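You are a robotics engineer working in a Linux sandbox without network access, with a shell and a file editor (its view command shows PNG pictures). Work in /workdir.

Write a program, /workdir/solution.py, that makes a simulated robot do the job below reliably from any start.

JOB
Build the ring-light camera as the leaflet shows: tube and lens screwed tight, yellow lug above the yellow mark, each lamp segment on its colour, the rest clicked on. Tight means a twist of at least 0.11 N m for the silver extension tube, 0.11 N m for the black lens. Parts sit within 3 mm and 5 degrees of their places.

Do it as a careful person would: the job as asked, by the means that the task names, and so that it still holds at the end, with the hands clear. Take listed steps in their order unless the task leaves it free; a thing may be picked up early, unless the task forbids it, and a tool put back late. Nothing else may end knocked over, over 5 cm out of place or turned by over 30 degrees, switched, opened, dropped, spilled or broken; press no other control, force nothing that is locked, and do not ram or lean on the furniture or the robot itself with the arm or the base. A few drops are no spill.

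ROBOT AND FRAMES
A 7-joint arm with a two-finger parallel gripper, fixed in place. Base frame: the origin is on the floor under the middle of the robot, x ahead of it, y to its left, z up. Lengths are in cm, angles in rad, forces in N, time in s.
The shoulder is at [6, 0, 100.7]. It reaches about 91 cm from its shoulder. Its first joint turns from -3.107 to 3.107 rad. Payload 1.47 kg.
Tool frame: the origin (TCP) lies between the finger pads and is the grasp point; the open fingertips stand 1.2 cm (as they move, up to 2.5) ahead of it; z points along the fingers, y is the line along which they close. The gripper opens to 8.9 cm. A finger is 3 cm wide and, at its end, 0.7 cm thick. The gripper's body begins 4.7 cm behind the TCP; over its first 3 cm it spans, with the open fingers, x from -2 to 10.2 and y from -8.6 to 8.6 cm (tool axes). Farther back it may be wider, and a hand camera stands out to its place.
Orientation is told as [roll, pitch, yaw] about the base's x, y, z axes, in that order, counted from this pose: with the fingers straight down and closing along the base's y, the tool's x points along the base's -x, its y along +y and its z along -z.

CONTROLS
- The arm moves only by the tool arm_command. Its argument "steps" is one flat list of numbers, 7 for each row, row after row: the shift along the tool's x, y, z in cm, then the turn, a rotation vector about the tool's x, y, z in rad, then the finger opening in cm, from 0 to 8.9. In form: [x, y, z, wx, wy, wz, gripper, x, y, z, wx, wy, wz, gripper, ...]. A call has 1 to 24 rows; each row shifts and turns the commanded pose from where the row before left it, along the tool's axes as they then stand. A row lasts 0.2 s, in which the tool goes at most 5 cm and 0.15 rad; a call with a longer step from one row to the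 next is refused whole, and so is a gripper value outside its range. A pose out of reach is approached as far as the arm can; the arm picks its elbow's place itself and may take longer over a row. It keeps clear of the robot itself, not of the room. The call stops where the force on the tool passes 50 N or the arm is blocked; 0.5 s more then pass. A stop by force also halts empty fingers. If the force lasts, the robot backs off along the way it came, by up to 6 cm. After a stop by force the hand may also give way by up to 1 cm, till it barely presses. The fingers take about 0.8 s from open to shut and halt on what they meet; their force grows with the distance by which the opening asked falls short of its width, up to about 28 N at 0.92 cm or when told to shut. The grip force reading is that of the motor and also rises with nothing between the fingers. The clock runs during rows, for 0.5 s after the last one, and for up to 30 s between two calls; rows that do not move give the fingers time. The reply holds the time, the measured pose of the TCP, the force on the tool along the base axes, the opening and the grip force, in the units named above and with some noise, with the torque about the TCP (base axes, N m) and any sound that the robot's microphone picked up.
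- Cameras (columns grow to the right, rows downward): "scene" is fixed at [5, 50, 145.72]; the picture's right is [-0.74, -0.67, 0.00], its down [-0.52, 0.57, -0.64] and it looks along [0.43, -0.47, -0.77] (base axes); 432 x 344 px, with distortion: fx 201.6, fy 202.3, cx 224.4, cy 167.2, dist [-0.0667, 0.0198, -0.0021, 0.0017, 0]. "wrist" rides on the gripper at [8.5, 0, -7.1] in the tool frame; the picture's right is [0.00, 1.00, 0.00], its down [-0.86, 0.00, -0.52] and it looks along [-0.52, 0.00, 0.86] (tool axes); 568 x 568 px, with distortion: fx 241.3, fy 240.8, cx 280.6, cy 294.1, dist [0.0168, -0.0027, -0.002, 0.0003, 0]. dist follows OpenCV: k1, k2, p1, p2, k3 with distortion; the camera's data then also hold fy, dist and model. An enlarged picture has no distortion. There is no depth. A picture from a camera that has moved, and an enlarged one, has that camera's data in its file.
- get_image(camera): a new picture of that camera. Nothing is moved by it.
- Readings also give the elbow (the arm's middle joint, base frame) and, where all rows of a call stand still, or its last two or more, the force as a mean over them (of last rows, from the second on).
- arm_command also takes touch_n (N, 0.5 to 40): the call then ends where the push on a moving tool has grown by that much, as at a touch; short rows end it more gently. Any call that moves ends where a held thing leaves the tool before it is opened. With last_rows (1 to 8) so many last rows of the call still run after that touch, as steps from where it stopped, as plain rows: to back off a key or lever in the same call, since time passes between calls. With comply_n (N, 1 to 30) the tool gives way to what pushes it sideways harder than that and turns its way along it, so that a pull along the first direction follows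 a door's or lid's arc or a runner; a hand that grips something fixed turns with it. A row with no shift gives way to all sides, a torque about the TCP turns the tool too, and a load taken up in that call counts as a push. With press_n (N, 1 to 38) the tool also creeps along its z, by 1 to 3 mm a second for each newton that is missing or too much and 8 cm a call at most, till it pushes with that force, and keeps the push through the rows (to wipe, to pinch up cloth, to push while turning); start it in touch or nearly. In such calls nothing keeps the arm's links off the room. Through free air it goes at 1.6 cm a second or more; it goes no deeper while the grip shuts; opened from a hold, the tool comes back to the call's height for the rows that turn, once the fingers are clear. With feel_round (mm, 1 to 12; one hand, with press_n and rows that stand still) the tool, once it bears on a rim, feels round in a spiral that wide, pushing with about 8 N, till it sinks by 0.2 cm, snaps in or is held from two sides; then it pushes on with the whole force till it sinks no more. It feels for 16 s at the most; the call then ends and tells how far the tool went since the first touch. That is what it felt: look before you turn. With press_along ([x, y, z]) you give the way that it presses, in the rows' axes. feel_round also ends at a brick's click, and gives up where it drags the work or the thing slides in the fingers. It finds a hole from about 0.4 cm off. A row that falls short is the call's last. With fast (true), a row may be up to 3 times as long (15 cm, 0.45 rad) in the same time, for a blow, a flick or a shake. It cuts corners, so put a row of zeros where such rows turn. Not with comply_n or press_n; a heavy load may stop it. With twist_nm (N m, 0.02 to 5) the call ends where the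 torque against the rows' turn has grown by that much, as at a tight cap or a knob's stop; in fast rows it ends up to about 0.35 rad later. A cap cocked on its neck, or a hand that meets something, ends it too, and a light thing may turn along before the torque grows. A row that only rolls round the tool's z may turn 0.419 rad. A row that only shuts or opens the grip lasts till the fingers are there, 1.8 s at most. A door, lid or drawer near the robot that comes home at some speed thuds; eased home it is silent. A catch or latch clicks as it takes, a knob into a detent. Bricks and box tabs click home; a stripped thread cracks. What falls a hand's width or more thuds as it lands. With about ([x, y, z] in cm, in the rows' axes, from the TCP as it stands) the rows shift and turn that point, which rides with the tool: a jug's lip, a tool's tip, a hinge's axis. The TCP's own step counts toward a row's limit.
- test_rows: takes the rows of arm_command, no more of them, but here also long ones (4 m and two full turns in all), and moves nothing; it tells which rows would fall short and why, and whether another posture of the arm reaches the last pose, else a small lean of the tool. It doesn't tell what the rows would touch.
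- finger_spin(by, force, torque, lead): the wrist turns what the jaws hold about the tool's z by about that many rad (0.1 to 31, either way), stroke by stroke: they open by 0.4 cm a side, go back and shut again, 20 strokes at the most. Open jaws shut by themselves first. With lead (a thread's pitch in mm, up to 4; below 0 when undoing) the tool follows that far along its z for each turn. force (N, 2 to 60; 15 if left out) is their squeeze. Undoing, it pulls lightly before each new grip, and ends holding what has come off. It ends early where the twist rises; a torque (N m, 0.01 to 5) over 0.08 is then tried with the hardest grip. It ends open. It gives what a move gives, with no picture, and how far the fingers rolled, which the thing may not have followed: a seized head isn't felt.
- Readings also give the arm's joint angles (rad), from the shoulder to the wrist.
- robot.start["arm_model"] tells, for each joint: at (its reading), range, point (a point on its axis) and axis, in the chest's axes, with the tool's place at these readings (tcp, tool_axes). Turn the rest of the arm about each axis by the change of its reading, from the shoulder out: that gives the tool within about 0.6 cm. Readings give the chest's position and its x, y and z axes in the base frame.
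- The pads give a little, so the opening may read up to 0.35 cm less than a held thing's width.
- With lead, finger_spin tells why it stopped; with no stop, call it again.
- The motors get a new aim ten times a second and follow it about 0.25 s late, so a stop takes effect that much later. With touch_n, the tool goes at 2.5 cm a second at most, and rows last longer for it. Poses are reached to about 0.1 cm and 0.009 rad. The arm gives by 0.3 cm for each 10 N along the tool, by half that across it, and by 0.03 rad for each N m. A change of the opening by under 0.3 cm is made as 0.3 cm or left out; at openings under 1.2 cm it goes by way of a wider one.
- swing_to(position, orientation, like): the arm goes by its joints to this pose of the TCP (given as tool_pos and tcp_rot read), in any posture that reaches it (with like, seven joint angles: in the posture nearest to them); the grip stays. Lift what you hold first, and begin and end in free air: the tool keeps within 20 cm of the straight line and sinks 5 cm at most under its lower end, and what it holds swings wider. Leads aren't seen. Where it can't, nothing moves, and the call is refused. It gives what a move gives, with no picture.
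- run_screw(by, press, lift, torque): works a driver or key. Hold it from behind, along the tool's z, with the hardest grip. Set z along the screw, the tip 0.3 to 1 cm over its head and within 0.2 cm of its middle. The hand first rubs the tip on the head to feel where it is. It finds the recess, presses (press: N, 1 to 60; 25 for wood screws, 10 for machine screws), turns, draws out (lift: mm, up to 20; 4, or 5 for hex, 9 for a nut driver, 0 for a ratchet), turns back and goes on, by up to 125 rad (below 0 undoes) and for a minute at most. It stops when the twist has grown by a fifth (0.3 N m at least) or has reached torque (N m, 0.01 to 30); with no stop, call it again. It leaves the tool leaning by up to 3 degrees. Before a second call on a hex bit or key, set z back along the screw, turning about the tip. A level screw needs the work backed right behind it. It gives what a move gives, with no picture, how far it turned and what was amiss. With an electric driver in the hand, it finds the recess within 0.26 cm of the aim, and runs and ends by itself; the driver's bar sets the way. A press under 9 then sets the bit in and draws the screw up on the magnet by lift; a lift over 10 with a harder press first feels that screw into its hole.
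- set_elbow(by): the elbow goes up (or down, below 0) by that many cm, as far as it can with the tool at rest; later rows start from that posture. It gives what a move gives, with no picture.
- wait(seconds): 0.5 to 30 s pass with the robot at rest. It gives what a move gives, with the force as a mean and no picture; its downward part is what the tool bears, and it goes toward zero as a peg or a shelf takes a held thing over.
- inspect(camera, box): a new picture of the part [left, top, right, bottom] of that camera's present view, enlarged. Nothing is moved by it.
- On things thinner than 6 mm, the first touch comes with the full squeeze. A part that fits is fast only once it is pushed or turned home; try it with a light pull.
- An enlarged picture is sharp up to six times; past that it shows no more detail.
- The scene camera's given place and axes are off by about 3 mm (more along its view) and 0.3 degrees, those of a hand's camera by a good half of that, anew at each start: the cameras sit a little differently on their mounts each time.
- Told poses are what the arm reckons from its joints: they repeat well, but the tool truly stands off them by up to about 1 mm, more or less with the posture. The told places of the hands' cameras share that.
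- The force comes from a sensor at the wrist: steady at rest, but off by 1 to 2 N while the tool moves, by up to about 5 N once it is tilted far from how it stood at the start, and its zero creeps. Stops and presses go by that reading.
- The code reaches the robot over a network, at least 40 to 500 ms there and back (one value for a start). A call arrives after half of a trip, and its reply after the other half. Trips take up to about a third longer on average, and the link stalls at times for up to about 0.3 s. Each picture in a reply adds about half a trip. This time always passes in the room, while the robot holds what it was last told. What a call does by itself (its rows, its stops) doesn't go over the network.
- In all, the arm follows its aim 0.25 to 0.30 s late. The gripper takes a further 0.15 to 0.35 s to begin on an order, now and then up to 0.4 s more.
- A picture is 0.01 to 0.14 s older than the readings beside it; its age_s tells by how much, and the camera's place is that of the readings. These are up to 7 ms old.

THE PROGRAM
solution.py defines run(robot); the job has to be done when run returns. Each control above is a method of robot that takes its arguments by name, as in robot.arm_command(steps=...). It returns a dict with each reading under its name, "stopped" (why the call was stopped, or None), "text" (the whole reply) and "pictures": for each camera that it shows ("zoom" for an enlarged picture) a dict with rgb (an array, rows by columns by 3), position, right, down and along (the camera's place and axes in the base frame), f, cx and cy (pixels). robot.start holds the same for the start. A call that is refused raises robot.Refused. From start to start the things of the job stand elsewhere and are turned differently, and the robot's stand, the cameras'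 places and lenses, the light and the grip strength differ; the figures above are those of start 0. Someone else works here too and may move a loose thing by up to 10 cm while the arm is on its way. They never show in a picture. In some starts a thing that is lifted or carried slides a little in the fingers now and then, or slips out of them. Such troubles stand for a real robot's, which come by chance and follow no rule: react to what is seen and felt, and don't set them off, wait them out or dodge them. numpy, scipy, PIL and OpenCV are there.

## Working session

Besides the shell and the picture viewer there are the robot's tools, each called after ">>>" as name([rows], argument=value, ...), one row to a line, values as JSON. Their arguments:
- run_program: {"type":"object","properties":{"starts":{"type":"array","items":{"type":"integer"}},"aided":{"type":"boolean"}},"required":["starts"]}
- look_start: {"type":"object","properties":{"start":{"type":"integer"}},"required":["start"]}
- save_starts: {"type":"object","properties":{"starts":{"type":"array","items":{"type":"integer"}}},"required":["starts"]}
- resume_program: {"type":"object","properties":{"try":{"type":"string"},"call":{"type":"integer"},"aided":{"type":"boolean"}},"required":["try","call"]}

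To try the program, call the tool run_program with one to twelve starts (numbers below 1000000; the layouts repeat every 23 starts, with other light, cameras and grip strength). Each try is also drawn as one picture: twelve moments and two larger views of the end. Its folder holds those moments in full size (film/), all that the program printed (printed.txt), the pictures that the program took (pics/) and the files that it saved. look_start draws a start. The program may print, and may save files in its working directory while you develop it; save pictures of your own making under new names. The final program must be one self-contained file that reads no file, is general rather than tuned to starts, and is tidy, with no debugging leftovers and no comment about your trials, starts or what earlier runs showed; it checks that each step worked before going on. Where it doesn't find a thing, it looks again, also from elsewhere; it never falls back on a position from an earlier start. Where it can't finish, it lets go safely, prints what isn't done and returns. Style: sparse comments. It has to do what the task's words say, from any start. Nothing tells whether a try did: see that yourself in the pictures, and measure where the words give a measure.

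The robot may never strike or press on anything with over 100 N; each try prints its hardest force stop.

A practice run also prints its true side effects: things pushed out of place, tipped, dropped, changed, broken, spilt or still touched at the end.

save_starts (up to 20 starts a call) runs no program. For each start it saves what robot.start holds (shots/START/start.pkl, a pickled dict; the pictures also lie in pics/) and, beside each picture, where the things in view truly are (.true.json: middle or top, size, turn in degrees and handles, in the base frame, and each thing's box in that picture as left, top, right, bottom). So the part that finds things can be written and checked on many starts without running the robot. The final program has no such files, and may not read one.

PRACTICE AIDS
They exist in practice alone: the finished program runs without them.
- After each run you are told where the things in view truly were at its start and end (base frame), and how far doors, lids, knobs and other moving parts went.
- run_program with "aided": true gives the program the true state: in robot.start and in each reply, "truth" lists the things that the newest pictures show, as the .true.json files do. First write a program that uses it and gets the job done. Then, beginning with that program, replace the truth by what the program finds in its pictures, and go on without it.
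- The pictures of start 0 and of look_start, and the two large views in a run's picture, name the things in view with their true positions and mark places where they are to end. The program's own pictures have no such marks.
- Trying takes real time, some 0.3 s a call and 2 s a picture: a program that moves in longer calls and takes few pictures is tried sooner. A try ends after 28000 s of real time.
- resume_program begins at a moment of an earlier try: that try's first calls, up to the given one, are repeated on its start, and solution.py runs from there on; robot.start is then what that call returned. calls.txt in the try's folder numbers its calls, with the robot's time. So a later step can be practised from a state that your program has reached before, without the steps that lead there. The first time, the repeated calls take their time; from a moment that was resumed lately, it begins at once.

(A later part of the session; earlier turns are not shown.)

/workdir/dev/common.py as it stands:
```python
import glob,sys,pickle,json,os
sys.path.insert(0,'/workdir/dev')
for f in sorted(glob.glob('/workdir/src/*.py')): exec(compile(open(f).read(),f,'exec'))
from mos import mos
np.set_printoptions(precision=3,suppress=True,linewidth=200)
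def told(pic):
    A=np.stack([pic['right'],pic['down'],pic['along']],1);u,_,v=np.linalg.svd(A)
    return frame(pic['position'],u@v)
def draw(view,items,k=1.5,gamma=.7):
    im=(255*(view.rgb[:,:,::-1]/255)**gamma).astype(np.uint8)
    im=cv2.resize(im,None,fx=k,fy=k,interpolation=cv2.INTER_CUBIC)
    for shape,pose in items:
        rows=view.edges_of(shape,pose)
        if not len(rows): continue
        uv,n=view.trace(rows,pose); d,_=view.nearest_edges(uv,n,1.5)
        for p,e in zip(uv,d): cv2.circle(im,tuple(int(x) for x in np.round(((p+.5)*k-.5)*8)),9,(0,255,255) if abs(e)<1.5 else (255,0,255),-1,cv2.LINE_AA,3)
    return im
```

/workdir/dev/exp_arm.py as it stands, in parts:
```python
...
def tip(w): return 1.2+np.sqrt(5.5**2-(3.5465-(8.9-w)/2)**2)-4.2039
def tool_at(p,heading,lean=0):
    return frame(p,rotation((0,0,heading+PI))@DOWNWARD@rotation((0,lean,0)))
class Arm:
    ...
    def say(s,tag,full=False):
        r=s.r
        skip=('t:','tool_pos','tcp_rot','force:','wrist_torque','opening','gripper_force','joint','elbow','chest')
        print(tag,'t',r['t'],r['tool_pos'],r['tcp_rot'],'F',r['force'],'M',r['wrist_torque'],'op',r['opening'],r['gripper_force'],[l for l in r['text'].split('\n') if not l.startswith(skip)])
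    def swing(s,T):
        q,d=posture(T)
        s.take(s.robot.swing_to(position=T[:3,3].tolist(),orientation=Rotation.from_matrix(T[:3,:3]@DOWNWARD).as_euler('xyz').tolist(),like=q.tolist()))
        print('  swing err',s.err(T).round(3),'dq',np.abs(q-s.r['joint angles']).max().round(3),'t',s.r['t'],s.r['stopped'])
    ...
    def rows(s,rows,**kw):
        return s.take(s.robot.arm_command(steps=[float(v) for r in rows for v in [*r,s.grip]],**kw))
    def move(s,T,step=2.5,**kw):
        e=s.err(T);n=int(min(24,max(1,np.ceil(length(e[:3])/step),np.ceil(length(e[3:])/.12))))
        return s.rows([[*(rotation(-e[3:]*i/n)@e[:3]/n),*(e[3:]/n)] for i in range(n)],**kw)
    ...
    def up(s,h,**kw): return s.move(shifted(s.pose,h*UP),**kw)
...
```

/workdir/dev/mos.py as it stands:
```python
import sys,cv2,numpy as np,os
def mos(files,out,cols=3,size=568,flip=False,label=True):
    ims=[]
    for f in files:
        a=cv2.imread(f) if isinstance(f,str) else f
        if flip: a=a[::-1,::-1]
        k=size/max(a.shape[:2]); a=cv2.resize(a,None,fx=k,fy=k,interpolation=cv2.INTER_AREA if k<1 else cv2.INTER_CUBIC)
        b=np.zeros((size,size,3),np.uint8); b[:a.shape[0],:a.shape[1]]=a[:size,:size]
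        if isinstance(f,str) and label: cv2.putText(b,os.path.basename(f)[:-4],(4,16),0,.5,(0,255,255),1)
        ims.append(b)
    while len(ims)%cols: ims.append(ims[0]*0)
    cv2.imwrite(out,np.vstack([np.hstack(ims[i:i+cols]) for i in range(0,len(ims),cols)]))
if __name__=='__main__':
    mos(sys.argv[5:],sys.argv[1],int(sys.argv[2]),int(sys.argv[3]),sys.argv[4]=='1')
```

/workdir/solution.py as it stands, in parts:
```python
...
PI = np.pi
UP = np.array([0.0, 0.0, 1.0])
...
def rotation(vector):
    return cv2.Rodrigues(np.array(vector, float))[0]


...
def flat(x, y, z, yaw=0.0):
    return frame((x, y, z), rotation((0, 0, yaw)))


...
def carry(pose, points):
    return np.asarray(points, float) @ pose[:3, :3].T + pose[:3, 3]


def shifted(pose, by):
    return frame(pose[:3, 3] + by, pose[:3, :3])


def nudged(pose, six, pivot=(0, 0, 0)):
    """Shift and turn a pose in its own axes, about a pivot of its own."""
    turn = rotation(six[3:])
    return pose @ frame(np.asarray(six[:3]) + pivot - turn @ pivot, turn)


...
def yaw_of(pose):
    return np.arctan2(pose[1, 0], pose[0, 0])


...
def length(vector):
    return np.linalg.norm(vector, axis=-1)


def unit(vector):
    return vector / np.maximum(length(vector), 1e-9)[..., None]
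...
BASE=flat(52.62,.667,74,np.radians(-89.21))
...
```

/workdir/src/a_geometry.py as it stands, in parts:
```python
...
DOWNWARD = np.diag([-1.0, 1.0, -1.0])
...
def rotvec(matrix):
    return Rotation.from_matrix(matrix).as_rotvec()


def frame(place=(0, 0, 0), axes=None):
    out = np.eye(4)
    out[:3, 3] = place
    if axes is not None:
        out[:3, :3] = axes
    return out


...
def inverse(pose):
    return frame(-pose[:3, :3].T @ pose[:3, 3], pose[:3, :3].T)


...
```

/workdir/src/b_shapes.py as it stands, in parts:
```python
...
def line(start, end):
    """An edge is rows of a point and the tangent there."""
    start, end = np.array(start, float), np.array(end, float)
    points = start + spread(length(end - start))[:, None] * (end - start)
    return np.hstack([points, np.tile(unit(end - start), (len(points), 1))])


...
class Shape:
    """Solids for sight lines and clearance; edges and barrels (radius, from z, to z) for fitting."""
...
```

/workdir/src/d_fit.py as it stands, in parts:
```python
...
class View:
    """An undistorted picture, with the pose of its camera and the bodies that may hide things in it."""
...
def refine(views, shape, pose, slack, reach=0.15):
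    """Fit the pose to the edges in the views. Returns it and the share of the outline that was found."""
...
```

View /workdir/dev/a.png

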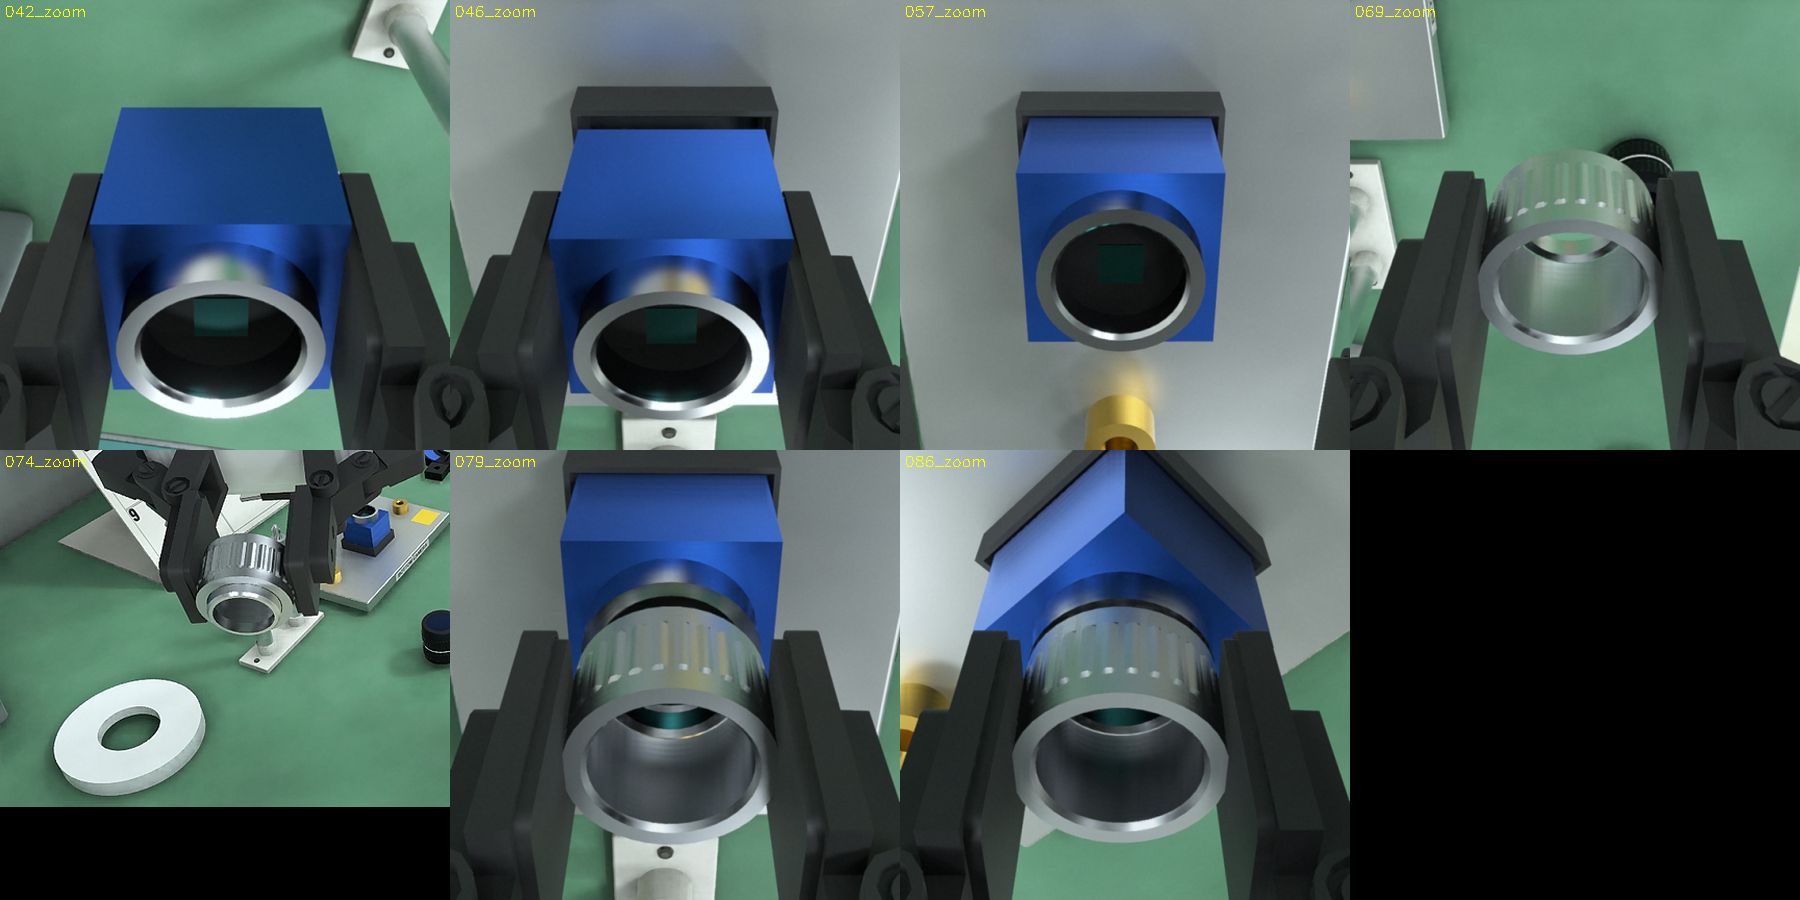

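```bash
cd /workdir; cat > dev/e2.py <<'E'
def run(robot):
    a=Arm(robot);D=np.radians;rng=np.random.default_rng(0);out=[]
    def rec(tag,c):
        out.append((tag,np.array(c),{k:v for k,v in a.r.items() if k not in('pictures','truth')}))
    a.swing(tool_at([50,-8,95],D(20)));rec('start',np.zeros(6))
    c=np.zeros(6)
    for i in range(50):
        n=np.r_[rng.uniform(-.2,.2,3),0,0,0];a.rows([n-c]);c=n;rec('lin',c)
    for i in range(40):
        n=np.r_[c[:3],rng.uniform(-.018,.018,3)];a.rows([n-c]);c=n;rec('rot',c)
    a.grip=2
    for p in([42,-9],[66,-14]):
        a.swing(tool_at([*p,90],D(-100)));a.move(tool_at([*p,74.4+tip(2)],D(-100)));a.rows([np.zeros(6)]*3);rec('free',np.zeros(6))
        a.rows([[0,0,.1,0,0,0]]*12,touch_n=3);a.rows([np.zeros(6)]*3);c=np.zeros(6);rec('touch',c)
        for d in([0,0,.2],[0,0,.2],[0,.1,0],[0,.1,0],[0,.1,0],[0,0,.2],[0,.1,0],[.1,0,0],[-.2,0,0],[.1,0,0]):
            d=np.r_[d,0,0,0];a.rows([d,0*d,0*d,0*d]);c=c+d;rec('push',c);a.say(str(c[:3].round(2)))
        a.up(12)
    pickle.dump(out,open('log.pkl','wb'))
E
cat src/a_geometry.py dev/exp_arm.py dev/e2.py > solution.py
```

```text
(no output)
```

>>> run_program(starts=[21], aided=true)

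```text
start 21: the program ran to its end; ended at 125 s after 123 calls; force stops 0; side effects: none; picture: runs/008_start21/film.png
truly, at the start (base frame, cm): camera base middle [52.6, 0.7, 75.4], turned -89.0 degrees; ring housing middle [54.8, -27.1, 74.6], turned -84.0 degrees; white lamp segment middle [30.9, -1.8, 74.5], turned 97.0 degrees; blue lamp segment middle [49.4, -43.3, 74.5], turned -5.0 degrees; red lamp segment middle [37.5, -16.2, 74.5], turned 53.0 degrees; green lamp segment middle [41.4, -34.2, 74.5], turned -145.0 degrees; blue camera middle [62.2, 18.7, 76.2], turned -77.0 degrees; silver extension tube middle [39.4, 0.2, 75.2], turned 121.0 degrees; black lens middle [35.9, 13.2, 76.3], turned 105.0 degrees; brass-rimmed filter middle [35.1, 44.4, 74.6], turned 172.0 degrees; pillar middle [52.6, 20.5, 80.9], turned -90.0 degrees; pillar middle [52.6, 15.5, 80.9], turned -90.0 degrees; white diffuser ring middle [56.7, 35.1, 74.8], turned -128.0 degrees; leaflet middle [77.9, -5.6, 87.3], turned -94.0 degrees
truly, at the end (base frame, cm): camera base middle [52.6, 0.7, 75.4], turned -89.0 degrees; ring housing middle [54.8, -27.1, 74.6], turned -84.0 degrees; white lamp segment middle [30.9, -1.8, 74.5], turned 97.0 degrees; blue lamp segment middle [49.4, -43.3, 74.5], turned -5.0 degrees; red lamp segment middle [37.5, -16.2, 74.5], turned 53.0 degrees; green lamp segment middle [41.4, -34.2, 74.5], turned -145.0 degrees; blue camera middle [62.2, 18.7, 76.2], turned -77.0 degrees; silver extension tube middle [39.4, 0.2, 75.2], turned 121.0 degrees; black lens middle [35.9, 13.2, 76.3], turned 105.0 degrees; brass-rimmed filter middle [35.1, 44.4, 74.6], turned 172.0 degrees; pillar middle [52.6, 20.5, 80.9], turned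 -90.0 degrees; pillar middle [52.6, 15.5, 80.9], turned -90.0 degrees; white diffuser ring middle [56.7, 35.1, 74.8], turned -128.0 degrees; leaflet middle [78.1, -5.6, 87.3], turned -94.0 degrees
 M [-0.12, 0.09, -0.01] op 2.04 0.1 ['mean force: [0.83, -0.29, 7.44]']
[0.  0.3 0.6] t 94.3 [42.02, -8.97, 76.54] [-0.003, -0.002, 1.398] F [-0.9, 0.1, 12.4] M [-0.1, 0.12, -0.02] op 2.04 0.2 ['mean force: [-0.8, 0.26, 12.28]']
[0.  0.4 0.6] t 95.7 [42.0, -8.97, 76.54] [-0.005, -0.002, 1.398] F [0.2, 1.2, 11.7] M [-0.13, 0.07, -0.04] op 2.04 0.9 ['mean force: [0.47, 1.15, 11.77]']
[0.1 0.4 0.6] t 97.1 [41.97, -8.97, 76.53] [-0.007, -0.002, 1.398] F [1.7, 2.0, 11.1] M [-0.1, 0.05, -0.05] op 2.07 1.0 ['mean force: [1.85, 1.96, 11.09]']
[-0.1  0.4  0.6] t 98.5 [41.97, -8.96, 76.53] [-0.007, -0.002, 1.398] F [1.2, -0.8, 11.1] M [-0.11, 0.07, 0.01] op 2.07 1.6 ['mean force: [1.25, -0.69, 11.03]']
[0.  0.4 0.6] t 100.0 [41.98, -8.97, 76.53] [-0.007, -0.002, 1.4] F [0.7, 0.7, 11.5] M [-0.05, 0.07, -0.03] op 2.04 0.9 ['mean force: [0.79, 0.94, 11.55]']
  swing err [ 0.064  0.019 -0.01   0.004  0.005  0.002] dq 0.012 t 103.6 None
[0.  0.  0.2] t 110.3 [66.23, -14.24, 77.66] [-0.044, 0.002, 1.398] F [-2.5, 0.5, 3.2] M [-0.02, -0.07, 0.02] op 1.99 0.1 ['mean force: [-2.21, 0.63, 3.04]']
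[0.  0.  0.4] t 111.7 [66.27, -14.24, 77.65] [-0.047, 0.002, 1.4] F [-3.6, 0.9, 5.5] M [-0.04, -0.16, 0.03] op 1.96 0.0 ['mean force: [-3.56, 0.98, 5.61]']
[0.  0.1 0.4] t 113.1 [66.16, -14.22, 77.51] [-0.044, 0.002, 1.398] F [-2.7, 0.2, 4.4] M [0.0, -0.08, 0.01] op 1.96 0.1 ['mean force: [-2.6, 0.37, 4.23]']
[0.  0.2 0.4] t 114.7 [65.99, -14.2, 77.26] [-0.042, 0.002, 1.398] F [-1.4, 0.2, 1.5] M [-0.03, -0.08, 0.0] op 1.99 0.1 ['mean force: [-1.33, 0.31, 1.81]']
[0.  0.3 0.4] t 116.3 [65.93, -14.22, 77.26] [-0.04, 0.002, 1.398] F [-0.1, 0.2, 0.0] M [-0.04, 0.0, 0.0] op 2.04 0.0 ['mean force: [-0.13, 0.24, 0.17]']
[0.  0.3 0.6] t 117.7 [65.96, -14.24, 77.12] [-0.042, 0.001, 1.398] F [-2.1, -0.7, 2.2] M [-0.03, -0.07, -0.01] op 1.99 0.0 ['mean force: [-2.17, -0.11, 2.29]']
[0.  0.4 0.6] t 119.1 [65.83, -14.19, 77.07] [-0.04, 0.002, 1.398] F [0.2, 0.2, 0.1] M [-0.03, 0.03, -0.01] op 2.04 0.0 ['mean force: [0.13, 0.17, -0.02]']
[0.1 0.4 0.6] t 120.5 [65.88, -14.27, 77.05] [-0.04, 0.002, 1.398] F [0.2, 0.2, 0.2] M [-0.04, 0.03, -0.01] op 2.04 0.1 ['mean force: [0.18, 0.24, 0.12]']
[-0.1  0.4  0.6] t 121.9 [65.86, -14.05, 77.02] [-0.04, 0.002, 1.398] F [0.2, 0.1, -0.1] M [-0.03, 0.03, -0.01] op 2.04 0.0 ['mean force: [0.1, 0.09, 0.11]']
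[0.  0.4 0.6] t 123.3 [65.85, -14.19, 77.06] [-0.04, 0.002, 1.398] F [0.2, 0.4, 0.0] M [-0.07, 0.04, -0.02] op 2.04 0.0 ['mean force: [0.16, 0.21, 0.12]']
```

```bash
cd /workdir; cat > dev/t3.py <<'E'
from common import *
D=sorted(glob.glob('runs/*'))[-1]
L=pickle.load(open(D+'/log.pkl','rb'))
P=lambda r:frame(r['tool_pos'],Rotation.from_euler('xyz',r['tcp_rot']).as_matrix()@DOWNWARD)
T0=P(L[0][2])
im=np.full((900,1800,3),255,np.uint8)
for row,(tag,sl,sc) in enumerate((('lin',slice(0,3),700),('rot',slice(3,6),8000))):
    E=[]
    for t,c,r in L:
        if t!=tag: continue
        d=inverse(T0)@P(r);e=np.r_[d[:3,3],rotvec(d[:3,:3])];E.append(e-c);m=e[sl];c=c[sl]
        for k,(x,y) in enumerate([(m[0],m[1]),(c[0],m[0]),(c[1],m[1]),(c[2],m[2])]):
            cv2.circle(im,(int(225+450*k+x*sc),int(225+450*row-y*sc)),3,(0,0,0),-1)
    print(tag,np.std(E,0)*[1,1,1,10,10,10])
for k in range(4):cv2.line(im,(450*k,0),(450*k,900),(0,0,255))
cv2.imwrite('dev/a.png',cv2.resize(im,None,fx=.7,fy=.7,interpolation=cv2.INTER_AREA))
E
python3 dev/t3.py;  head -c 1800 $(ls -d runs/* | tail -1)/printed.txt
```

```text
lin [0.031 0.035 0.029 0.005 0.005 0.04 ]
rot [0.024 0.022 0.014 0.025 0.026 0.027]
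  swing err [ 0.036 -0.04  -0.03  -0.003  0.002  0.003] dq 0.105 t 3.0 None
  swing err [ 0.012  0.008  0.01  -0.    -0.002  0.002] dq 0.002 t 80.0 None
[0.  0.  0.2] t 87.2 [42.04, -8.98, 76.54] [0.0, -0.003, 1.398] F [-1.5, 1.0, 4.9] M [-0.11, 0.04, -0.04] op 1.99 0.0 ['mean force: [-1.61, 1.0, 4.9]']
[0.  0.  0.4] t 88.6 [42.06, -8.98, 76.54] [0.002, -0.002, 1.398] F [-3.4, 1.8, 10.3] M [-0.12, 0.15, -0.04] op 2.07 1.3 ['mean force: [-3.39, 1.62, 9.93]']
[0.  0.1 0.4] t 90.0 [42.04, -8.98, 76.54] [0.0, -0.002, 1.398] F [-1.9, 0.8, 9.0] M [-0.12, 0.09, -0.03] op 2.04 0.3 ['mean force: [-1.83, 0.79, 9.2]']
[0.  0.2 0.4] t 91.5 [42.02, -8.98, 76.54] [-0.002, -0.002, 1.398] F [0.0, 1.5, 8.1] M [-0.1, 0.08, -0.03] op 1.99 0.0 ['mean force: [0.0, 1.51, 8.19]']
[0.  0.3 0.4] t 92.9 [42.01, -8.97, 76.54] [-0.003, -0.002, 1.398] F [1.1, -0.3, 7.4] M [-0.12, 0.09, -0.01] op 2.04 0.1 ['mean force: [0.83, -0.29, 7.44]']
[0.  0.3 0.6] t 94.3 [42.02, -8.97, 76.54] [-0.003, -0.002, 1.398] F [-0.9, 0.1, 12.4] M [-0.1, 0.12, -0.02] op 2.04 0.2 ['mean force: [-0.8, 0.26, 12.28]']
[0.  0.4 0.6] t 95.7 [42.0, -8.97, 76.54] [-0.005, -0.002, 1.398] F [0.2, 1.2, 11.7] M [-0.13, 0.07, -0.04] op 2.04 0.9 ['mean force: [0.47, 1.15, 11.77]']
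[0.1 0.4 0.6] t 97.1 [41.97, -8.97, 76.53] [-0.007, -0.002, 1.398] F [1.7, 2.0, 11.1] M [-0.1, 0.05, -0.05] op 2.07 1.0 ['mean force: [1.85, 1.96, 11.09]']
[-0.1  0.4  0.6] t 98.5 [41.97, -8.96, 76.53] [-0.007, -0.002, 1.398] F [1.2, -0.8, 11.1] M [-0.11, 0.07, 0.01] op 2.07 1.6 ['mean force: [1.25, -0.69, 11.03]']
[0.  0.4 0.6] t 100.0 [41.98, -8.97, 76.53] [-0.007, -0.002, 1.4] F [0.7, 0.7, 11.5] M [-0.05, 0.07, -0.03] op 2.04 0.9 ['mean force: [0.79, 0.94, 11.55]']
  swing err [ 0.064  0.019 -0.01   0.004  0.005  0.002] dq 0.012 t 103.6 None
[0.  0.  0.
```

View /workdir/dev/a.png

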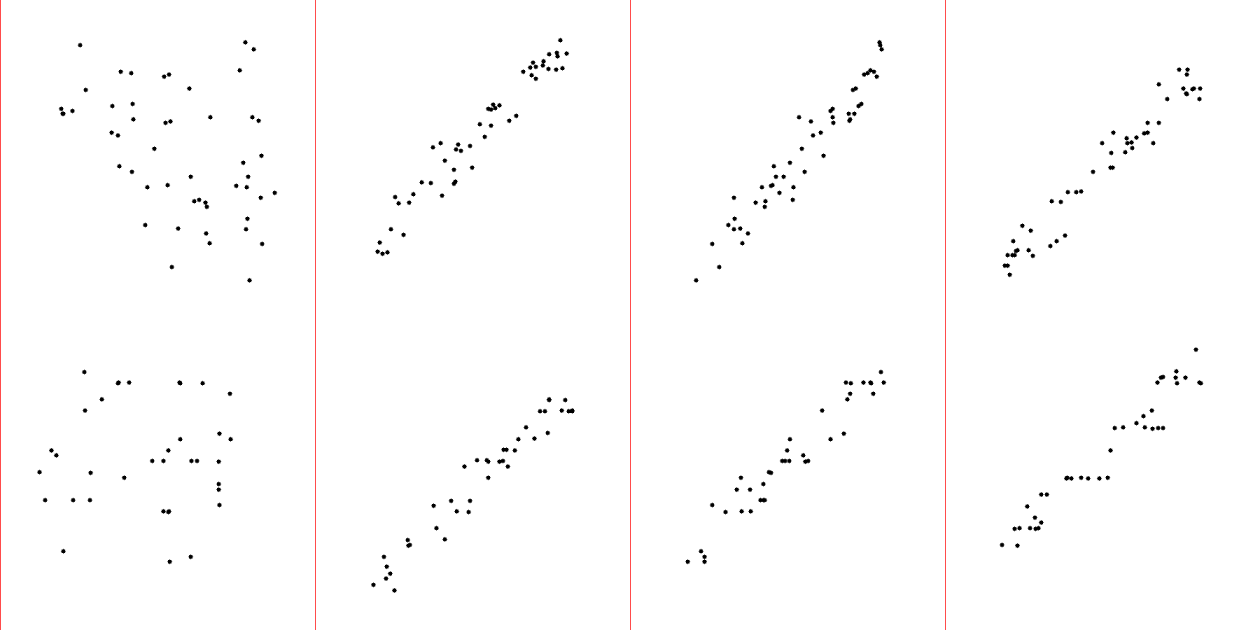

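```bash
cd /workdir; cat > dev/t3.py <<'E'
from common import *
L=pickle.load(open('runs/008_start21/log.pkl','rb'))
P=lambda r:frame(r['tool_pos'],Rotation.from_euler('xyz',r['tcp_rot']).as_matrix()@DOWNWARD)
T0=P(L[0][2]);prev=np.zeros(6);pp=T0[:3,3];pc=np.zeros(6)
f=lambda v,k=100:' '.join('%4d'%round(x*k) for x in v)
for t,c,r in L[:30]+L[51:66]:
    d=inverse(T0)@P(r);e=np.r_[d[:3,3],rotvec(d[:3,:3])]
    print('cmd',f(c[:3]),'| meas',f(e[:3]),'| step',f(e[:3]-prev[:3]),'| base',f(r['tool_pos']),'|',f(c[3:],1000),'|',f(e[3:],1000));prev=e;pp=np.array(r['tool_pos']);pc=c
E
python3 dev/t3.py
```

```text
cmd    0    0    0 | meas    0    0    0 | step    0    0    0 | base 4998 -805 9497 |    0    0    0 |    0    0    0
cmd    5   -9  -18 | meas   11  -17  -20 | step   11  -17  -20 | base 5002 -785 9517 |    0    0    0 |   -1    2   -3
cmd  -19   13   17 | meas  -19    9   14 | step  -30   26   34 | base 4983 -820 9483 |    0    0    0 |   -1    2   -3
cmd    4    9    2 | meas   11    8    1 | step   30   -1  -13 | base 5011 -809 9496 |    0    0    0 |   -1    2   -3
cmd   17   13  -20 | meas   21    8  -22 | step   10   -1  -23 | base 5020 -805 9519 |    0    0    0 |   -1    2   -3
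cmd   14  -19    9 | meas   19  -25    7 | step   -2  -33   29 | base 5007 -775 9490 |    0    0    0 |   -1    0   -3
cmd  -13   15    2 | meas   -9   10   -2 | step  -28   36   -9 | base 4993 -818 9499 |    0    0    0 |    1    2   -3
cmd   -8   -3  -19 | meas    2   -6  -24 | step   11  -16  -22 | base 4998 -799 9521 |    0    0    0 |   -1    2   -3
cmd  -15    7    6 | meas   -9    5    3 | step  -11   11   27 | base 4991 -813 9494 |    0    0    0 |   -1    2   -3
cmd    5   -5   20 | meas   10  -10   14 | step   19  -15   11 | base 5004 -792 9483 |    0    0    0 |   -1    2   -3
cmd   19    7    6 | meas   21    0    2 | step   11   10  -12 | base 5018 -798 9495 |    0    0    0 |   -1    2   -3
cmd    8   -4  -15 | meas    8   -9  -15 | step  -14   -9  -17 | base 5002 -794 9512 |    0    0    0 |   -1    2   -3
cmd    9    1   -8 | meas    8   -9  -16 | step    1    0   -1 | base 5003 -794 9513 |    0    0    0 |   -1    2   -3
cmd   -1   16   17 | meas    2   17   18 | step   -6   26   34 | base 5006 -820 9479 |    0    0    0 |    1    2   -3
cmd   -6    3   -7 | meas   -1    2   -7 | step   -3  -15  -25 | base 4998 -807 9504 |    0    0    0 |   -1    2   -3
cmd    4   -6   -4 | meas   10   -9   -7 | step   10  -11    0 | base 5004 -793 9504 |    0    0    0 |   -1    2   -3
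cmd   16  -11    5 | meas   21   -8    4 | step   11    1   11 | base 5015 -790 9493 |    0    0    0 |   -1    0   -3
cmd  -17   13   11 | meas  -15   14   15 | step  -36   22   11 | base 4989 -823 9482 |    0    0    0 |    1    2   -3
cmd  -10   15  -18 | meas   -5   11  -19 | step   10   -3  -34 | base 4997 -817 9516 |    0    0    0 |   -1    2   -3
cmd   -7  -14   -2 | meas    3  -22   -3 | step    8  -33   16 | base 4993 -783 9500 |    0    0    0 |   -1    2   -3
cmd   12  -11  -18 | meas   18  -12  -20 | step   15   10  -17 | base 5011 -787 9517 |    0    0    0 |   -1    2   -3
cmd   -4  -12  -16 | meas   -2  -14  -14 | step  -21   -1    6 | base 4991 -793 9511 |    0    0    0 |   -1    2   -3
cmd    3   -8    7 | meas   10  -16    4 | step   12   -2   18 | base 5002 -787 9493 |    0    0    0 |    1    0   -3
cmd  -12   18   -5 | meas   -7   17   -7 | step  -17   33  -11 | base 4997 -824 9504 |    0    0    0 |   -1    2   -3
cmd  -16    5   17 | meas   -8    5   13 | step   -1  -13   20 | base 4992 -812 9484 |    0    0    0 |   -1    2   -3
cmd   -2   18    0 | meas    1   17    3 | step    9   12  -10 | base 5005 -820 9494 |    0    0    0 |   -1    2   -3
cmd   -3    5   20 | meas    3    7   12 | step    1   -9    9 | base 5003 -811 9485 |    0    0    0 |   -1    2   -3
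cmd   18   -2   10 | meas   24   -7    3 | step   21  -15   -9 | base 5018 -790 9494 |    0    0    0 |   -1    2   -3
cmd    0    1   11 | meas   -2   -6    7 | step  -26    1    4 | base 4994 -800 9490 |    0    0    0 |   -1    2   -3
cmd   -3    9    8 | meas    2    7    5 | step    4   13   -2 | base 5002 -811 9492 |    0    0    0 |   -1    2   -3
cmd   13   -3   13 | meas   17   -8   10 | step   15  -15    5 | base 5011 -792 9487 |  -18   -5  -15 |  -20   -5  -13
cmd   13   -3   13 | meas   18   -7    8 | step    1    0   -2 | base 5012 -792 9489 |    5   -8    7 |    2   -7   10
cmd   13   -3   13 | meas   17   -5   10 | step   -1    2    2 | base 5012 -794 9487 |   16  -13   13 |   11   -6   18
cmd   13   -3   13 | meas   18  -11   10 | step    1   -5    0 | base 5011 -789 9487 |  -16   -4   -3 |  -15   -5   -1
cmd   13   -3   13 | meas   17   -2   11 | step   -1    8    1 | base 5013 -797 9486 |    0   17   10 |   -5   16    8
cmd   13   -3   13 | meas   10   -5   10 | step   -7   -2   -1 | base 5006 -797 9487 |   -7   -8   13 |   -6   -1   17
cmd   13   -3   13 | meas   18   -2    9 | step    8    3   -1 | base 5014 -797 9488 |   14    0   -6 |   13    6   -1
cmd   13   -3   13 | meas   18   -4    9 | step    1   -2    0 | base 5014 -795 9488 |   18   -7  -11 |   11   -3  -10
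cmd   13   -3   13 | meas   15   -2   10 | step   -4    2    1 | base 5011 -798 9487 |   14   11    6 |   13   14    9
cmd   13   -3   13 | meas   15   -3    9 | step    0   -1   -1 | base 5011 -797 9488 |   17   15    9 |   13   14    8
cmd   13   -3   13 | meas   18   -4    9 | step    4   -1    0 | base 5014 -795 9488 |   13   -9  -13 |   11   -3  -10
cmd   13   -3   13 | meas   18   -5    9 | step   -1   -1    0 | base 5013 -794 9488 |    6    8  -12 |    4    6  -10
cmd   13   -3   13 | meas   15   -7   10 | step   -2   -2    1 | base 5010 -793 9487 |   -4   15    2 |   -5   16    8
cmd   13   -3   13 | meas   17   -5    7 | step    1    3   -3 | base 5012 -795 9490 |    3  -11    1 |    2   -7   -1
cmd   13   -3   13 | meas   18   -5   10 | step    1   -1    3 | base 5013 -794 9487 |    1  -15   17 |    2  -16   16
```

```bash
cd /workdir; cat > src/e_arm.py <<'E'
# ---------------------------------------------------------------- the arm

SHOULDER = np.array([6.0, 0.0, 100.7])
LINKS = np.array([[0, 0, 0], [0, 0, 0], [0, 0, 0], [5.25, 0, 29.3], [-7.75, 0, 34.25], [0, 0, 0], [-7.6, 0, 0]])
HAND_LENGTH = 24.68
UPPER_ARM, FOREARM, WRIST_OFFSET = length(LINKS[[3, 4, 6]])
JOINT_STIFFNESS = np.array([1500, 1500, 1000, 1000, 1000, 800, 800]) * 100.0
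STILL = np.zeros(6)


def posture(tool):
    """Elbow-up joint angles for a tool pose, and the reach that is left over."""
    z = tool[:3, 2]
    upper_bend, fore_bend = np.arctan2(np.abs(LINKS[3:5, 0]), LINKS[3:5, 2])
    fore = unit((tool[:3, 3] - SHOULDER) * [1, 1, 0])
    for _ in range(3):
        out = unit(fore - (fore @ z) * z)
        wrist = tool[:3, 3] - HAND_LENGTH * z - WRIST_OFFSET * out - SHOULDER
        span = np.clip(length(wrist), 8, UPPER_ARM + FOREARM - 1e-3)
        q1 = np.arctan2(wrist[1], wrist[0])
        q2 = (np.arctan2(np.hypot(*wrist[:2]), wrist[2]) - upper_bend
              - np.arccos((span ** 2 + UPPER_ARM ** 2 - FOREARM ** 2) / (2 * span * UPPER_ARM)))
        q4 = np.arccos((span ** 2 - UPPER_ARM ** 2 - FOREARM ** 2) / (2 * UPPER_ARM * FOREARM)) + upper_bend + fore_bend
        fore = np.array([np.cos(q1) * np.sin(q2 + q4), np.sin(q1) * np.sin(q2 + q4), np.cos(q2 + q4)])
    elbow_axis, wrist_axis = np.array([-np.sin(q1), np.cos(q1), 0]), unit(np.cross(fore, z))
    q5 = np.arctan2(np.cross(elbow_axis, wrist_axis) @ fore, elbow_axis @ wrist_axis)
    q7 = np.arctan2(-out @ tool[:3, 1], out @ tool[:3, 0])
    return np.array([q1, q2, 0, q4, q5, np.arccos(fore @ z), q7]), UPPER_ARM + FOREARM - length(wrist)


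def joint_frames(angles):
    """The frames of the seven joints, then that of the tool."""
    frames, pose = [], frame(SHOULDER)
    for i, (link, angle) in enumerate(zip(LINKS, angles)):
        pose = pose @ frame(link, rotation(angle * np.eye(3)[2 - i % 2]))
        frames.append(pose)
    return frames + [pose @ flat(0, 0, HAND_LENGTH, PI)]


def compliance(angles):
    """How the tool gives (cm, rad) under a load (N, N cm) at the TCP, in base axes."""
    *joints, tool = joint_frames(angles)
    axes = np.array([joint[:3, 2 - i % 2] for i, joint in enumerate(joints)])
    jacobian = np.hstack([np.cross(axes, [tool[:3, 3] - joint[:3, 3] for joint in joints]), axes]).T
    give = np.diag([0.015] * 3 + [0.0003] * 3)
    give[:3, :3] += 0.015 * np.outer(tool[:3, 2], tool[:3, 2])
    return give + jacobian / JOINT_STIFFNESS @ jacobian.T


def fingertip(opening):
    """How far the fingertips stand ahead of the TCP."""
    return np.sqrt(5.5 ** 2 - (opening / 2 - 0.9) ** 2) - 3.0


def tool_axes(heading, lean=0.0):
    """Fingers down, the camera's side towards the heading, the fingers leaning that way too."""
    return rotation((0, 0, heading + PI)) @ DOWNWARD @ rotation((0, lean, 0))


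class Trouble(Exception):
    pass


class Arm:
    def __init__(self, robot):
        self.robot = robot
        self.grip = 8.9
        self.sounds = []
        self.rest_load = np.zeros(6)
        self.read(robot.start)

    def read(self, reply):
        self.reply = reply
        self.pose = frame(reply["tool_pos"], Rotation.from_euler("xyz", reply["tcp_rot"]).as_matrix() @ DOWNWARD)
        self.angles = np.array(reply["joint angles"])
        self.opening = reply["opening"]
        force = reply.get("mean force", reply["force"])
        self.load = np.r_[force, 100 * np.array(reply["wrist_torque"])] - self.rest_load
        if reply.get("heard"):
            self.sounds.append(str(reply["heard"]))
        return reply

    def rows(self, rows, **options):
        steps = [float(value) for row in rows for value in (*row, self.grip)]
        return self.read(self.robot.arm_command(steps=steps, **options))

    def tare(self):
        self.rows([STILL] * 3)
        self.rest_load, self.load = self.rest_load + self.load, np.zeros(6)

    def fingers(self, opening):
        self.grip = opening
        self.rows([STILL] * 2)

    def swing(self, goal):
        self.read(self.robot.swing_to(
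            position=goal[:3, 3].tolist(), like=posture(goal)[0].tolist(),
            orientation=Rotation.from_matrix(goal[:3, :3] @ DOWNWARD).as_euler("xyz").tolist()))

    def way_to(self, goal):
        """Shift and turn to the goal, in base axes."""
        return np.r_[goal[:3, 3] - self.pose[:3, 3], rotvec(goal[:3, :3] @ self.pose[:3, :3].T)]

    def step(self, way, pace=2.5, rest=0, **options):
        shift, turn = self.pose[:3, :3].T @ way[:3], self.pose[:3, :3].T @ way[3:]
        count = int(np.clip(np.ceil(max(length(shift) / pace, length(turn) / 0.1)), 1, 24 - rest))
        rows = [np.r_[rotation(-turn * i / count) @ shift, turn] / count for i in range(count)]
        return self.rows(rows + [STILL] * rest, **options)

    def glide(self, goal, **options):
        return self.step(self.way_to(goal), **options)

    def rise(self, height, **options):
        return self.step(np.r_[height * UP, 0, 0, 0], **options)

    def trim(self, goal, point=(0, 0, 0), within=0.06, tries=4):
        """Bring a point that rides with the tool over its place; the joints move in steps, so try aims close by."""
        dither = np.random.default_rng(0)
        aim, wanted = np.zeros(6), []
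        for attempt in range(tries):
            way = self.way_to(goal)
            miss = carry(goal, point) - carry(self.pose, point)
            if length(miss[:2]) < within * (1 + attempt / 12) and abs(miss[2]) < 0.12 and length(way[3:]) < 0.009:
                return
            wanted.append(aim + way)
            new = np.mean(wanted, 0) + (attempt > 0) * dither.uniform(-1, 1, 6) * [0.02, 0.02, 0.07, 0.003, 0.003, 0]
            self.step(new - aim)
            aim = new

    def bear(self, force, point, advance=0.0):
        """Push straight down on a point (base frame), cancelling the sideways spring of the arm."""
        wanted = np.r_[force * UP, np.cross(point - self.pose[:3, 3], force * UP)]
        way = compliance(self.angles) @ (self.load - wanted)
        self.step(way - np.r_[advance * UP, 0, 0, 0], pace=0.2, rest=3)
E
cat > dev/exp2.py <<'E'
import pickle
X=np.array([0.023,0.024,0.144,.0014,.0058,-.0034])
MOUNT=frame((8.5,0,-7.07),np.array([[0,1,0],[-0.856,0,-0.517],[-0.517,0,0.856]]).T)
LOG=[];D=np.radians
B=flat(52.62,.667,74,np.radians(-89.21))
np.set_printoptions(precision=3,suppress=True)
def say(s,tag):
    r=s.reply
    skip=('t:','tool_pos','tcp_rot','force:','wrist_torque','opening','gripper_force','joint','elbow','chest','mean force')
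    print(tag,r['tool_pos'],r['tcp_rot'],'W',s.load.round(1).tolist(),'op',r['opening'],*[l[:22] if l.startswith('stopped in row') else l for l in r['text'].split('\n') if not l.startswith(skip)])
def fingers_shape(w):
    t=fingertip(w)
    return Shape([Box(-1.55,1.55,w/2-.03,w/2+.8,t-6,t+.03),Box(-1.55,1.55,-w/2-.8,-w/2+.03,t-6,t+.03)])
def zoom(s,P,size,tag=''):
    l=carry(inverse(s.pose@MOUNT),P);u,v=241*l[:2]/l[2]+[280.6,294.1];h=int(np.clip(size*241/l[2],47,283));u=int(np.clip(u,h,568-h));v=int(np.clip(v,h,568-h))
    z=s.robot.inspect(camera='wrist',box=[u-h,v-h,u+h,v+h])['pictures']['zoom']
    LOG.append(dict(tag=tag,pic=z,pose=s.pose,opening=s.opening));pickle.dump(LOG,open('log.pkl','wb'))
    return View(z,nudged(frame(z['position'],np.stack([z['right'],z['down'],z['along']],1)),X),[(fingers_shape(s.opening),s.pose)])
def at(p,h,lean=0): return frame(p,tool_axes(h,lean))
def pick(a,shape,pose,off,heading,width,depth,pre=None,H=97):
    p=carry(pose,[*off,depth+fingertip(width)]);T=at(p,heading)
    a.rise(max(H,a.pose[2,3])-a.pose[2,3]);a.swing(shifted(T,(H-T[2,3])*UP));a.grip=pre or width+1.6
    a.glide(shifted(T,2*UP));a.glide(T,pace=.7);a.trim(T)
    a.fingers(0);say(a,'shut');hold=inverse(a.pose)@pose;a.rise(H-a.pose[2,3]);a.tare()
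    v=zoom(a,carry(a.pose@hold,[0,0,shape.height*.6]),max(shape.radius,shape.height*.45)+1,'held')
    p,q=refine([v],shape,a.pose@hold,np.array([.2,.2,.2,.02,.02,.02]),.2)
    d=inverse(a.pose@hold)@p;print(' in hand',d[:3,3],rotvec(d[:3,:3]),round(q,2))
    return inverse(a.pose)@p
def over(a,hold,seat,gap,heading=None,H=97):
    T=seat@inverse(hold)
    if heading is not None: T=seat@flat(0,0,0,heading-yaw_of(T))@inverse(hold)
    a.swing(shifted(T,(H-T[2,3])*UP));a.glide(shifted(T,gap*UP));t=a.reply['t'];a.trim(shifted(T,gap*UP),hold[:3,3],.025,12);a.tare()
    print(' over',(a.pose@hold)[:3,3]-seat[:3,3],'trim s',round(a.reply['t']-t,1))
    a.rise(-gap-.5,pace=.12,touch_n=2.5,rest=0);dsay(a,hold,seat,'touch')
def dsay(a,hold,seat,tag): say(a,f'{tag} {((a.pose@hold)[:3,3]-seat[:3,3]).round(2)}')
def press(a,hold,seat,forces):
    for f in forces:
        a.bear(f,seat[:3,3]);dsay(a,hold,seat,f'bear {f}')
def check(a,shape,seat,blk=()):
    a.tare();v=zoom(a,carry(seat,[0,0,shape.height*.6]),max(shape.radius,shape.height*.45)+1.5,'check');v.blockers+=blk
    p,q=refine([v],shape,seat,np.array([.2,.2,.4,.02,.02,.02]),.2)
    print(' check',p[:3,3]-seat[:3,3],p[:3,2],round(q,2))
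S_CAM=B@flat(0,0,1.8);S_TUBE=B@flat(0,0,5.8);S_LENS=B@flat(0,0,7.8);S_FIL=B@flat(0,0,11.8)
E
cat > dev/e3.py <<'E'
def run(robot):
    a=Arm(robot)
    hold=pick(a,CAMERA,flat(62.284,18.654,74,D(-76.51)),(0,0),D(-76.51),4,1.6)
    over(a,hold,S_CAM,1.2);press(a,hold,S_CAM,(4,8,12,16,20,24,0))
    a.fingers(6);a.rise(5);check(a,CAMERA,S_CAM,[(BASE,B)])
    hold=pick(a,TUBE,flat(39.457,.173,74),(0,0),D(-60),3.3,.8)
    over(a,hold,S_TUBE,.8,D(-60));press(a,hold,S_TUBE,(3,))
    for i in range(3):
        a.read(robot.finger_spin(by=6.28,force=15,torque=.16,lead=.8));dsay(a,hold,S_TUBE,'spin');a.grip=a.opening
        check(a,TUBE,S_TUBE)
E
cat src/[a-e]_*.py dev/exp2.py dev/e3.py > solution.py
```

```text
(no output)
```

>>> run_program(starts=[21], aided=true)

```text
start 21: the program ran to its end; ended at 152 s after 61 calls; force stops 0; side effects: rc tube is still touched; picture: runs/009_start21/film.png
truly, at the start (base frame, cm): camera base middle [52.6, 0.7, 75.4], turned -89.0 degrees; ring housing middle [54.8, -27.1, 74.6], turned -84.0 degrees; white lamp segment middle [30.9, -1.8, 74.5], turned 97.0 degrees; blue lamp segment middle [49.4, -43.3, 74.5], turned -5.0 degrees; red lamp segment middle [37.5, -16.2, 74.5], turned 53.0 degrees; green lamp segment middle [41.4, -34.2, 74.5], turned -145.0 degrees; blue camera middle [62.2, 18.7, 76.2], turned -77.0 degrees; silver extension tube middle [39.4, 0.2, 75.2], turned 121.0 degrees; black lens middle [35.9, 13.2, 76.3], turned 105.0 degrees; brass-rimmed filter middle [35.1, 44.4, 74.6], turned 172.0 degrees; pillar middle [52.6, 20.5, 80.9], turned -90.0 degrees; pillar middle [52.6, 15.5, 80.9], turned -90.0 degrees; white diffuser ring middle [56.7, 35.1, 74.8], turned -128.0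 degrees; leaflet middle [77.9, -5.6, 87.3], turned -94.0 degrees
truly, at the end (base frame, cm): camera base middle [52.6, 0.7, 75.4], turned -89.0 degrees; ring housing middle [54.8, -27.1, 74.6], turned -84.0 degrees; white lamp segment middle [30.9, -1.8, 74.5], turned 97.0 degrees; blue lamp segment middle [49.4, -43.3, 74.5], turned -5.0 degrees; red lamp segment middle [37.5, -16.2, 74.5], turned 53.0 degrees; green lamp segment middle [41.4, -34.2, 74.5], turned -145.0 degrees; blue camera middle [52.6, 0.7, 78.0], turned -89.0 degrees; silver extension tube middle [52.6, 0.7, 81.0], turned -31.0 degrees; black lens middle [35.9, 13.2, 76.3], turned 105.0 degrees; brass-rimmed filter middle [35.1, 44.4, 74.6], turned 172.0 degrees; pillar middle [52.6, 20.5, 80.9], turned -90.0 degrees; pillar middle [52.6, 15.5, 80.9], turned -90.0 degrees; white diffuser ring middle [56.7, 35.1, 74.8], turned -128.0 degrees; leaflet middle [77.9, -5.6, 87.3], turned -94.0 degrees
shut [62.28, 18.66, 77.92] [-0.002, -0.005, 1.805] W [-0.2, -0.0, 0.1, 5.0, -4.0, 0.0] op 4.0
 in hand [-0.021  0.024 -0.025] [-0.     0.001  0.   ] 0.87
 over [-0.014 -0.032  1.155] trim s 6.2
touch [0.03 0.01 0.11] [52.62, 0.66, 79.86] [-0.002, -0.005, 1.583] W [-0.5, -0.3, 1.2, 6.0, -6.0, -1.0] op 4.0 stopped in row 12: the
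bear 4 [-0.02 -0.01  0.11] [52.57, 0.64, 79.86] [-0.003, -0.005, 1.583] W [0.7, 0.6, 3.3, 2.0, -6.0, -1.0] op 4.0
bear 8 [-0.03 -0.    0.13] [52.55, 0.65, 79.88] [-0.005, -0.005, 1.581] W [-0.2, -0.2, 9.1, 0.0, -2.0, 0.0] op 4.0
bear 12 [-0.03 -0.01  0.13] [52.56, 0.63, 79.88] [-0.002, -0.009, 1.581] W [0.8, 0.3, 10.1, 0.0, -10.0, 1.0] op 4.0
bear 16 [-0.04  0.    0.12] [52.55, 0.64, 79.87] [-0.004, -0.009, 1.581] W [-0.0, -0.3, 15.2, -3.0, -6.0, 0.0] op 4.0
bear 20 [ 0.02  0.01 -0.01] [52.6, 0.65, 79.74] [-0.005, -0.009, 1.581] W [0.5, 0.6, 18.4, -5.0, 3.0, -5.0] op 4.0 heard: snap
bear 24 [ 0.02  0.01 -0.02] [52.6, 0.66, 79.73] [-0.005, -0.005, 1.581] W [-0.4, -0.2, 23.1, 12.0, -3.0, -23.0] op 4.0
bear 0 [ 0.02  0.01 -0.02] [52.6, 0.66, 79.73] [-0.005, -0.005, 1.579] W [1.0, 0.3, 1.9, -1.0, -8.0, -1.0] op 4.0
 check [-0.009 -0.024  0.018] [0.001 0.005 1.   ] 0.97
shut [39.5, 0.1, 77.32] [0.002, 0.0, 2.095] W [-0.1, 0.1, 0.1, 0.0, 6.0, 0.0] op 3.28
 in hand [ 0.102 -0.117  0.055] [-0.003 -0.004  0.   ] 0.87
 over [0.006 0.029 0.824] trim s 7.0
touch [0.01 0.03 0.28] [52.58, 0.73, 83.35] [0.004, -0.005, 2.094] W [-0.5, 0.2, 1.1, -2.0, 0.0, 0.0] op 3.28 heard: pop stopped in row 6: the 
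bear 3 [-0.01  0.01  0.28] [52.55, 0.71, 83.35] [0.0, -0.004, 2.095] W [1.1, 1.0, 2.4, 3.0, -7.0, 3.0] op 3.28
spin [-0.01  0.03  0.18] [52.57, 0.68, 83.25] [-0.003, -0.018, 2.091] W [-0.2, 0.2, 0.1, -4.0, -1.0, 1.0] op 4.87 heard: snap fingers rolled: 6.283 strokes: 4
 check [-0.088  0.124 -0.133] [-0.017  0.036  0.999] 0.48
spin [0.01 0.   0.07] [52.58, 0.66, 83.14] [-0.005, -0.016, 2.089] W [-0.3, 0.0, 0.2, 2.0, -2.0, -1.0] op 4.87 fingers rolled: 6.283 strokes: 4
 check [-0.019 -0.028  0.125] [-0.002  0.008  1.   ] 0.89
spin [0.07 0.06 0.07] [52.6, 0.65, 83.13] [-0.024, -0.012, 2.576] W [-0.0, 0.1, 0.1, 4.0, 5.0, 1.0] op 3.33 heard: pop fingers rolled: 2.653 strokes: 3 stopped: it has come off its thread and is still held
 check [ 0.009 -0.013  0.094] [-0.004  0.004  1.   ] 0.95
```

```bash
cd /workdir; tail -16 runs/009_start21/calls.txt | tr '\n' ';'; cat > dev/e4.py <<'E'
def run(robot):
    a=Arm(robot);a.grip=0;say(a,'start');print(robot.start.keys())
    a.tare();P=S_TUBE[:3,3]
    for f in(-2,-4,0): a.bear(f,P);say(a,f'pull {f}')
    for i in range(8):
        a.rows([[0,0,0,0,0,.02],STILL,STILL]);say(a,'turn')
        if abs(a.load[5])>20:break
    for f in(-2,-4,0): a.bear(f,P);say(a,f'pull {f}')
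    for i in range(4):
        a.rows([[0,0,0,0,0,-.01],STILL,STILL]);say(a,'unturn')
E
cat src/[a-e]_*.py dev/exp2.py dev/e4.py > solution.py
```

```text
46 64.5 s arm_command;47 65.3 s arm_command;48 66.1 s arm_command;49 66.9 s arm_command;50 68.1 s arm_command;51 70.0 s arm_command;52 71.4 s arm_command;53 100.8 s finger_spin;54 102.0 s arm_command;55 102.0 s inspect;56 132.4 s finger_spin;57 133.7 s arm_command;58 133.7 s inspect;59 149.9 s finger_spin;60 151.7 s arm_command;61 151.8 s inspect;
```

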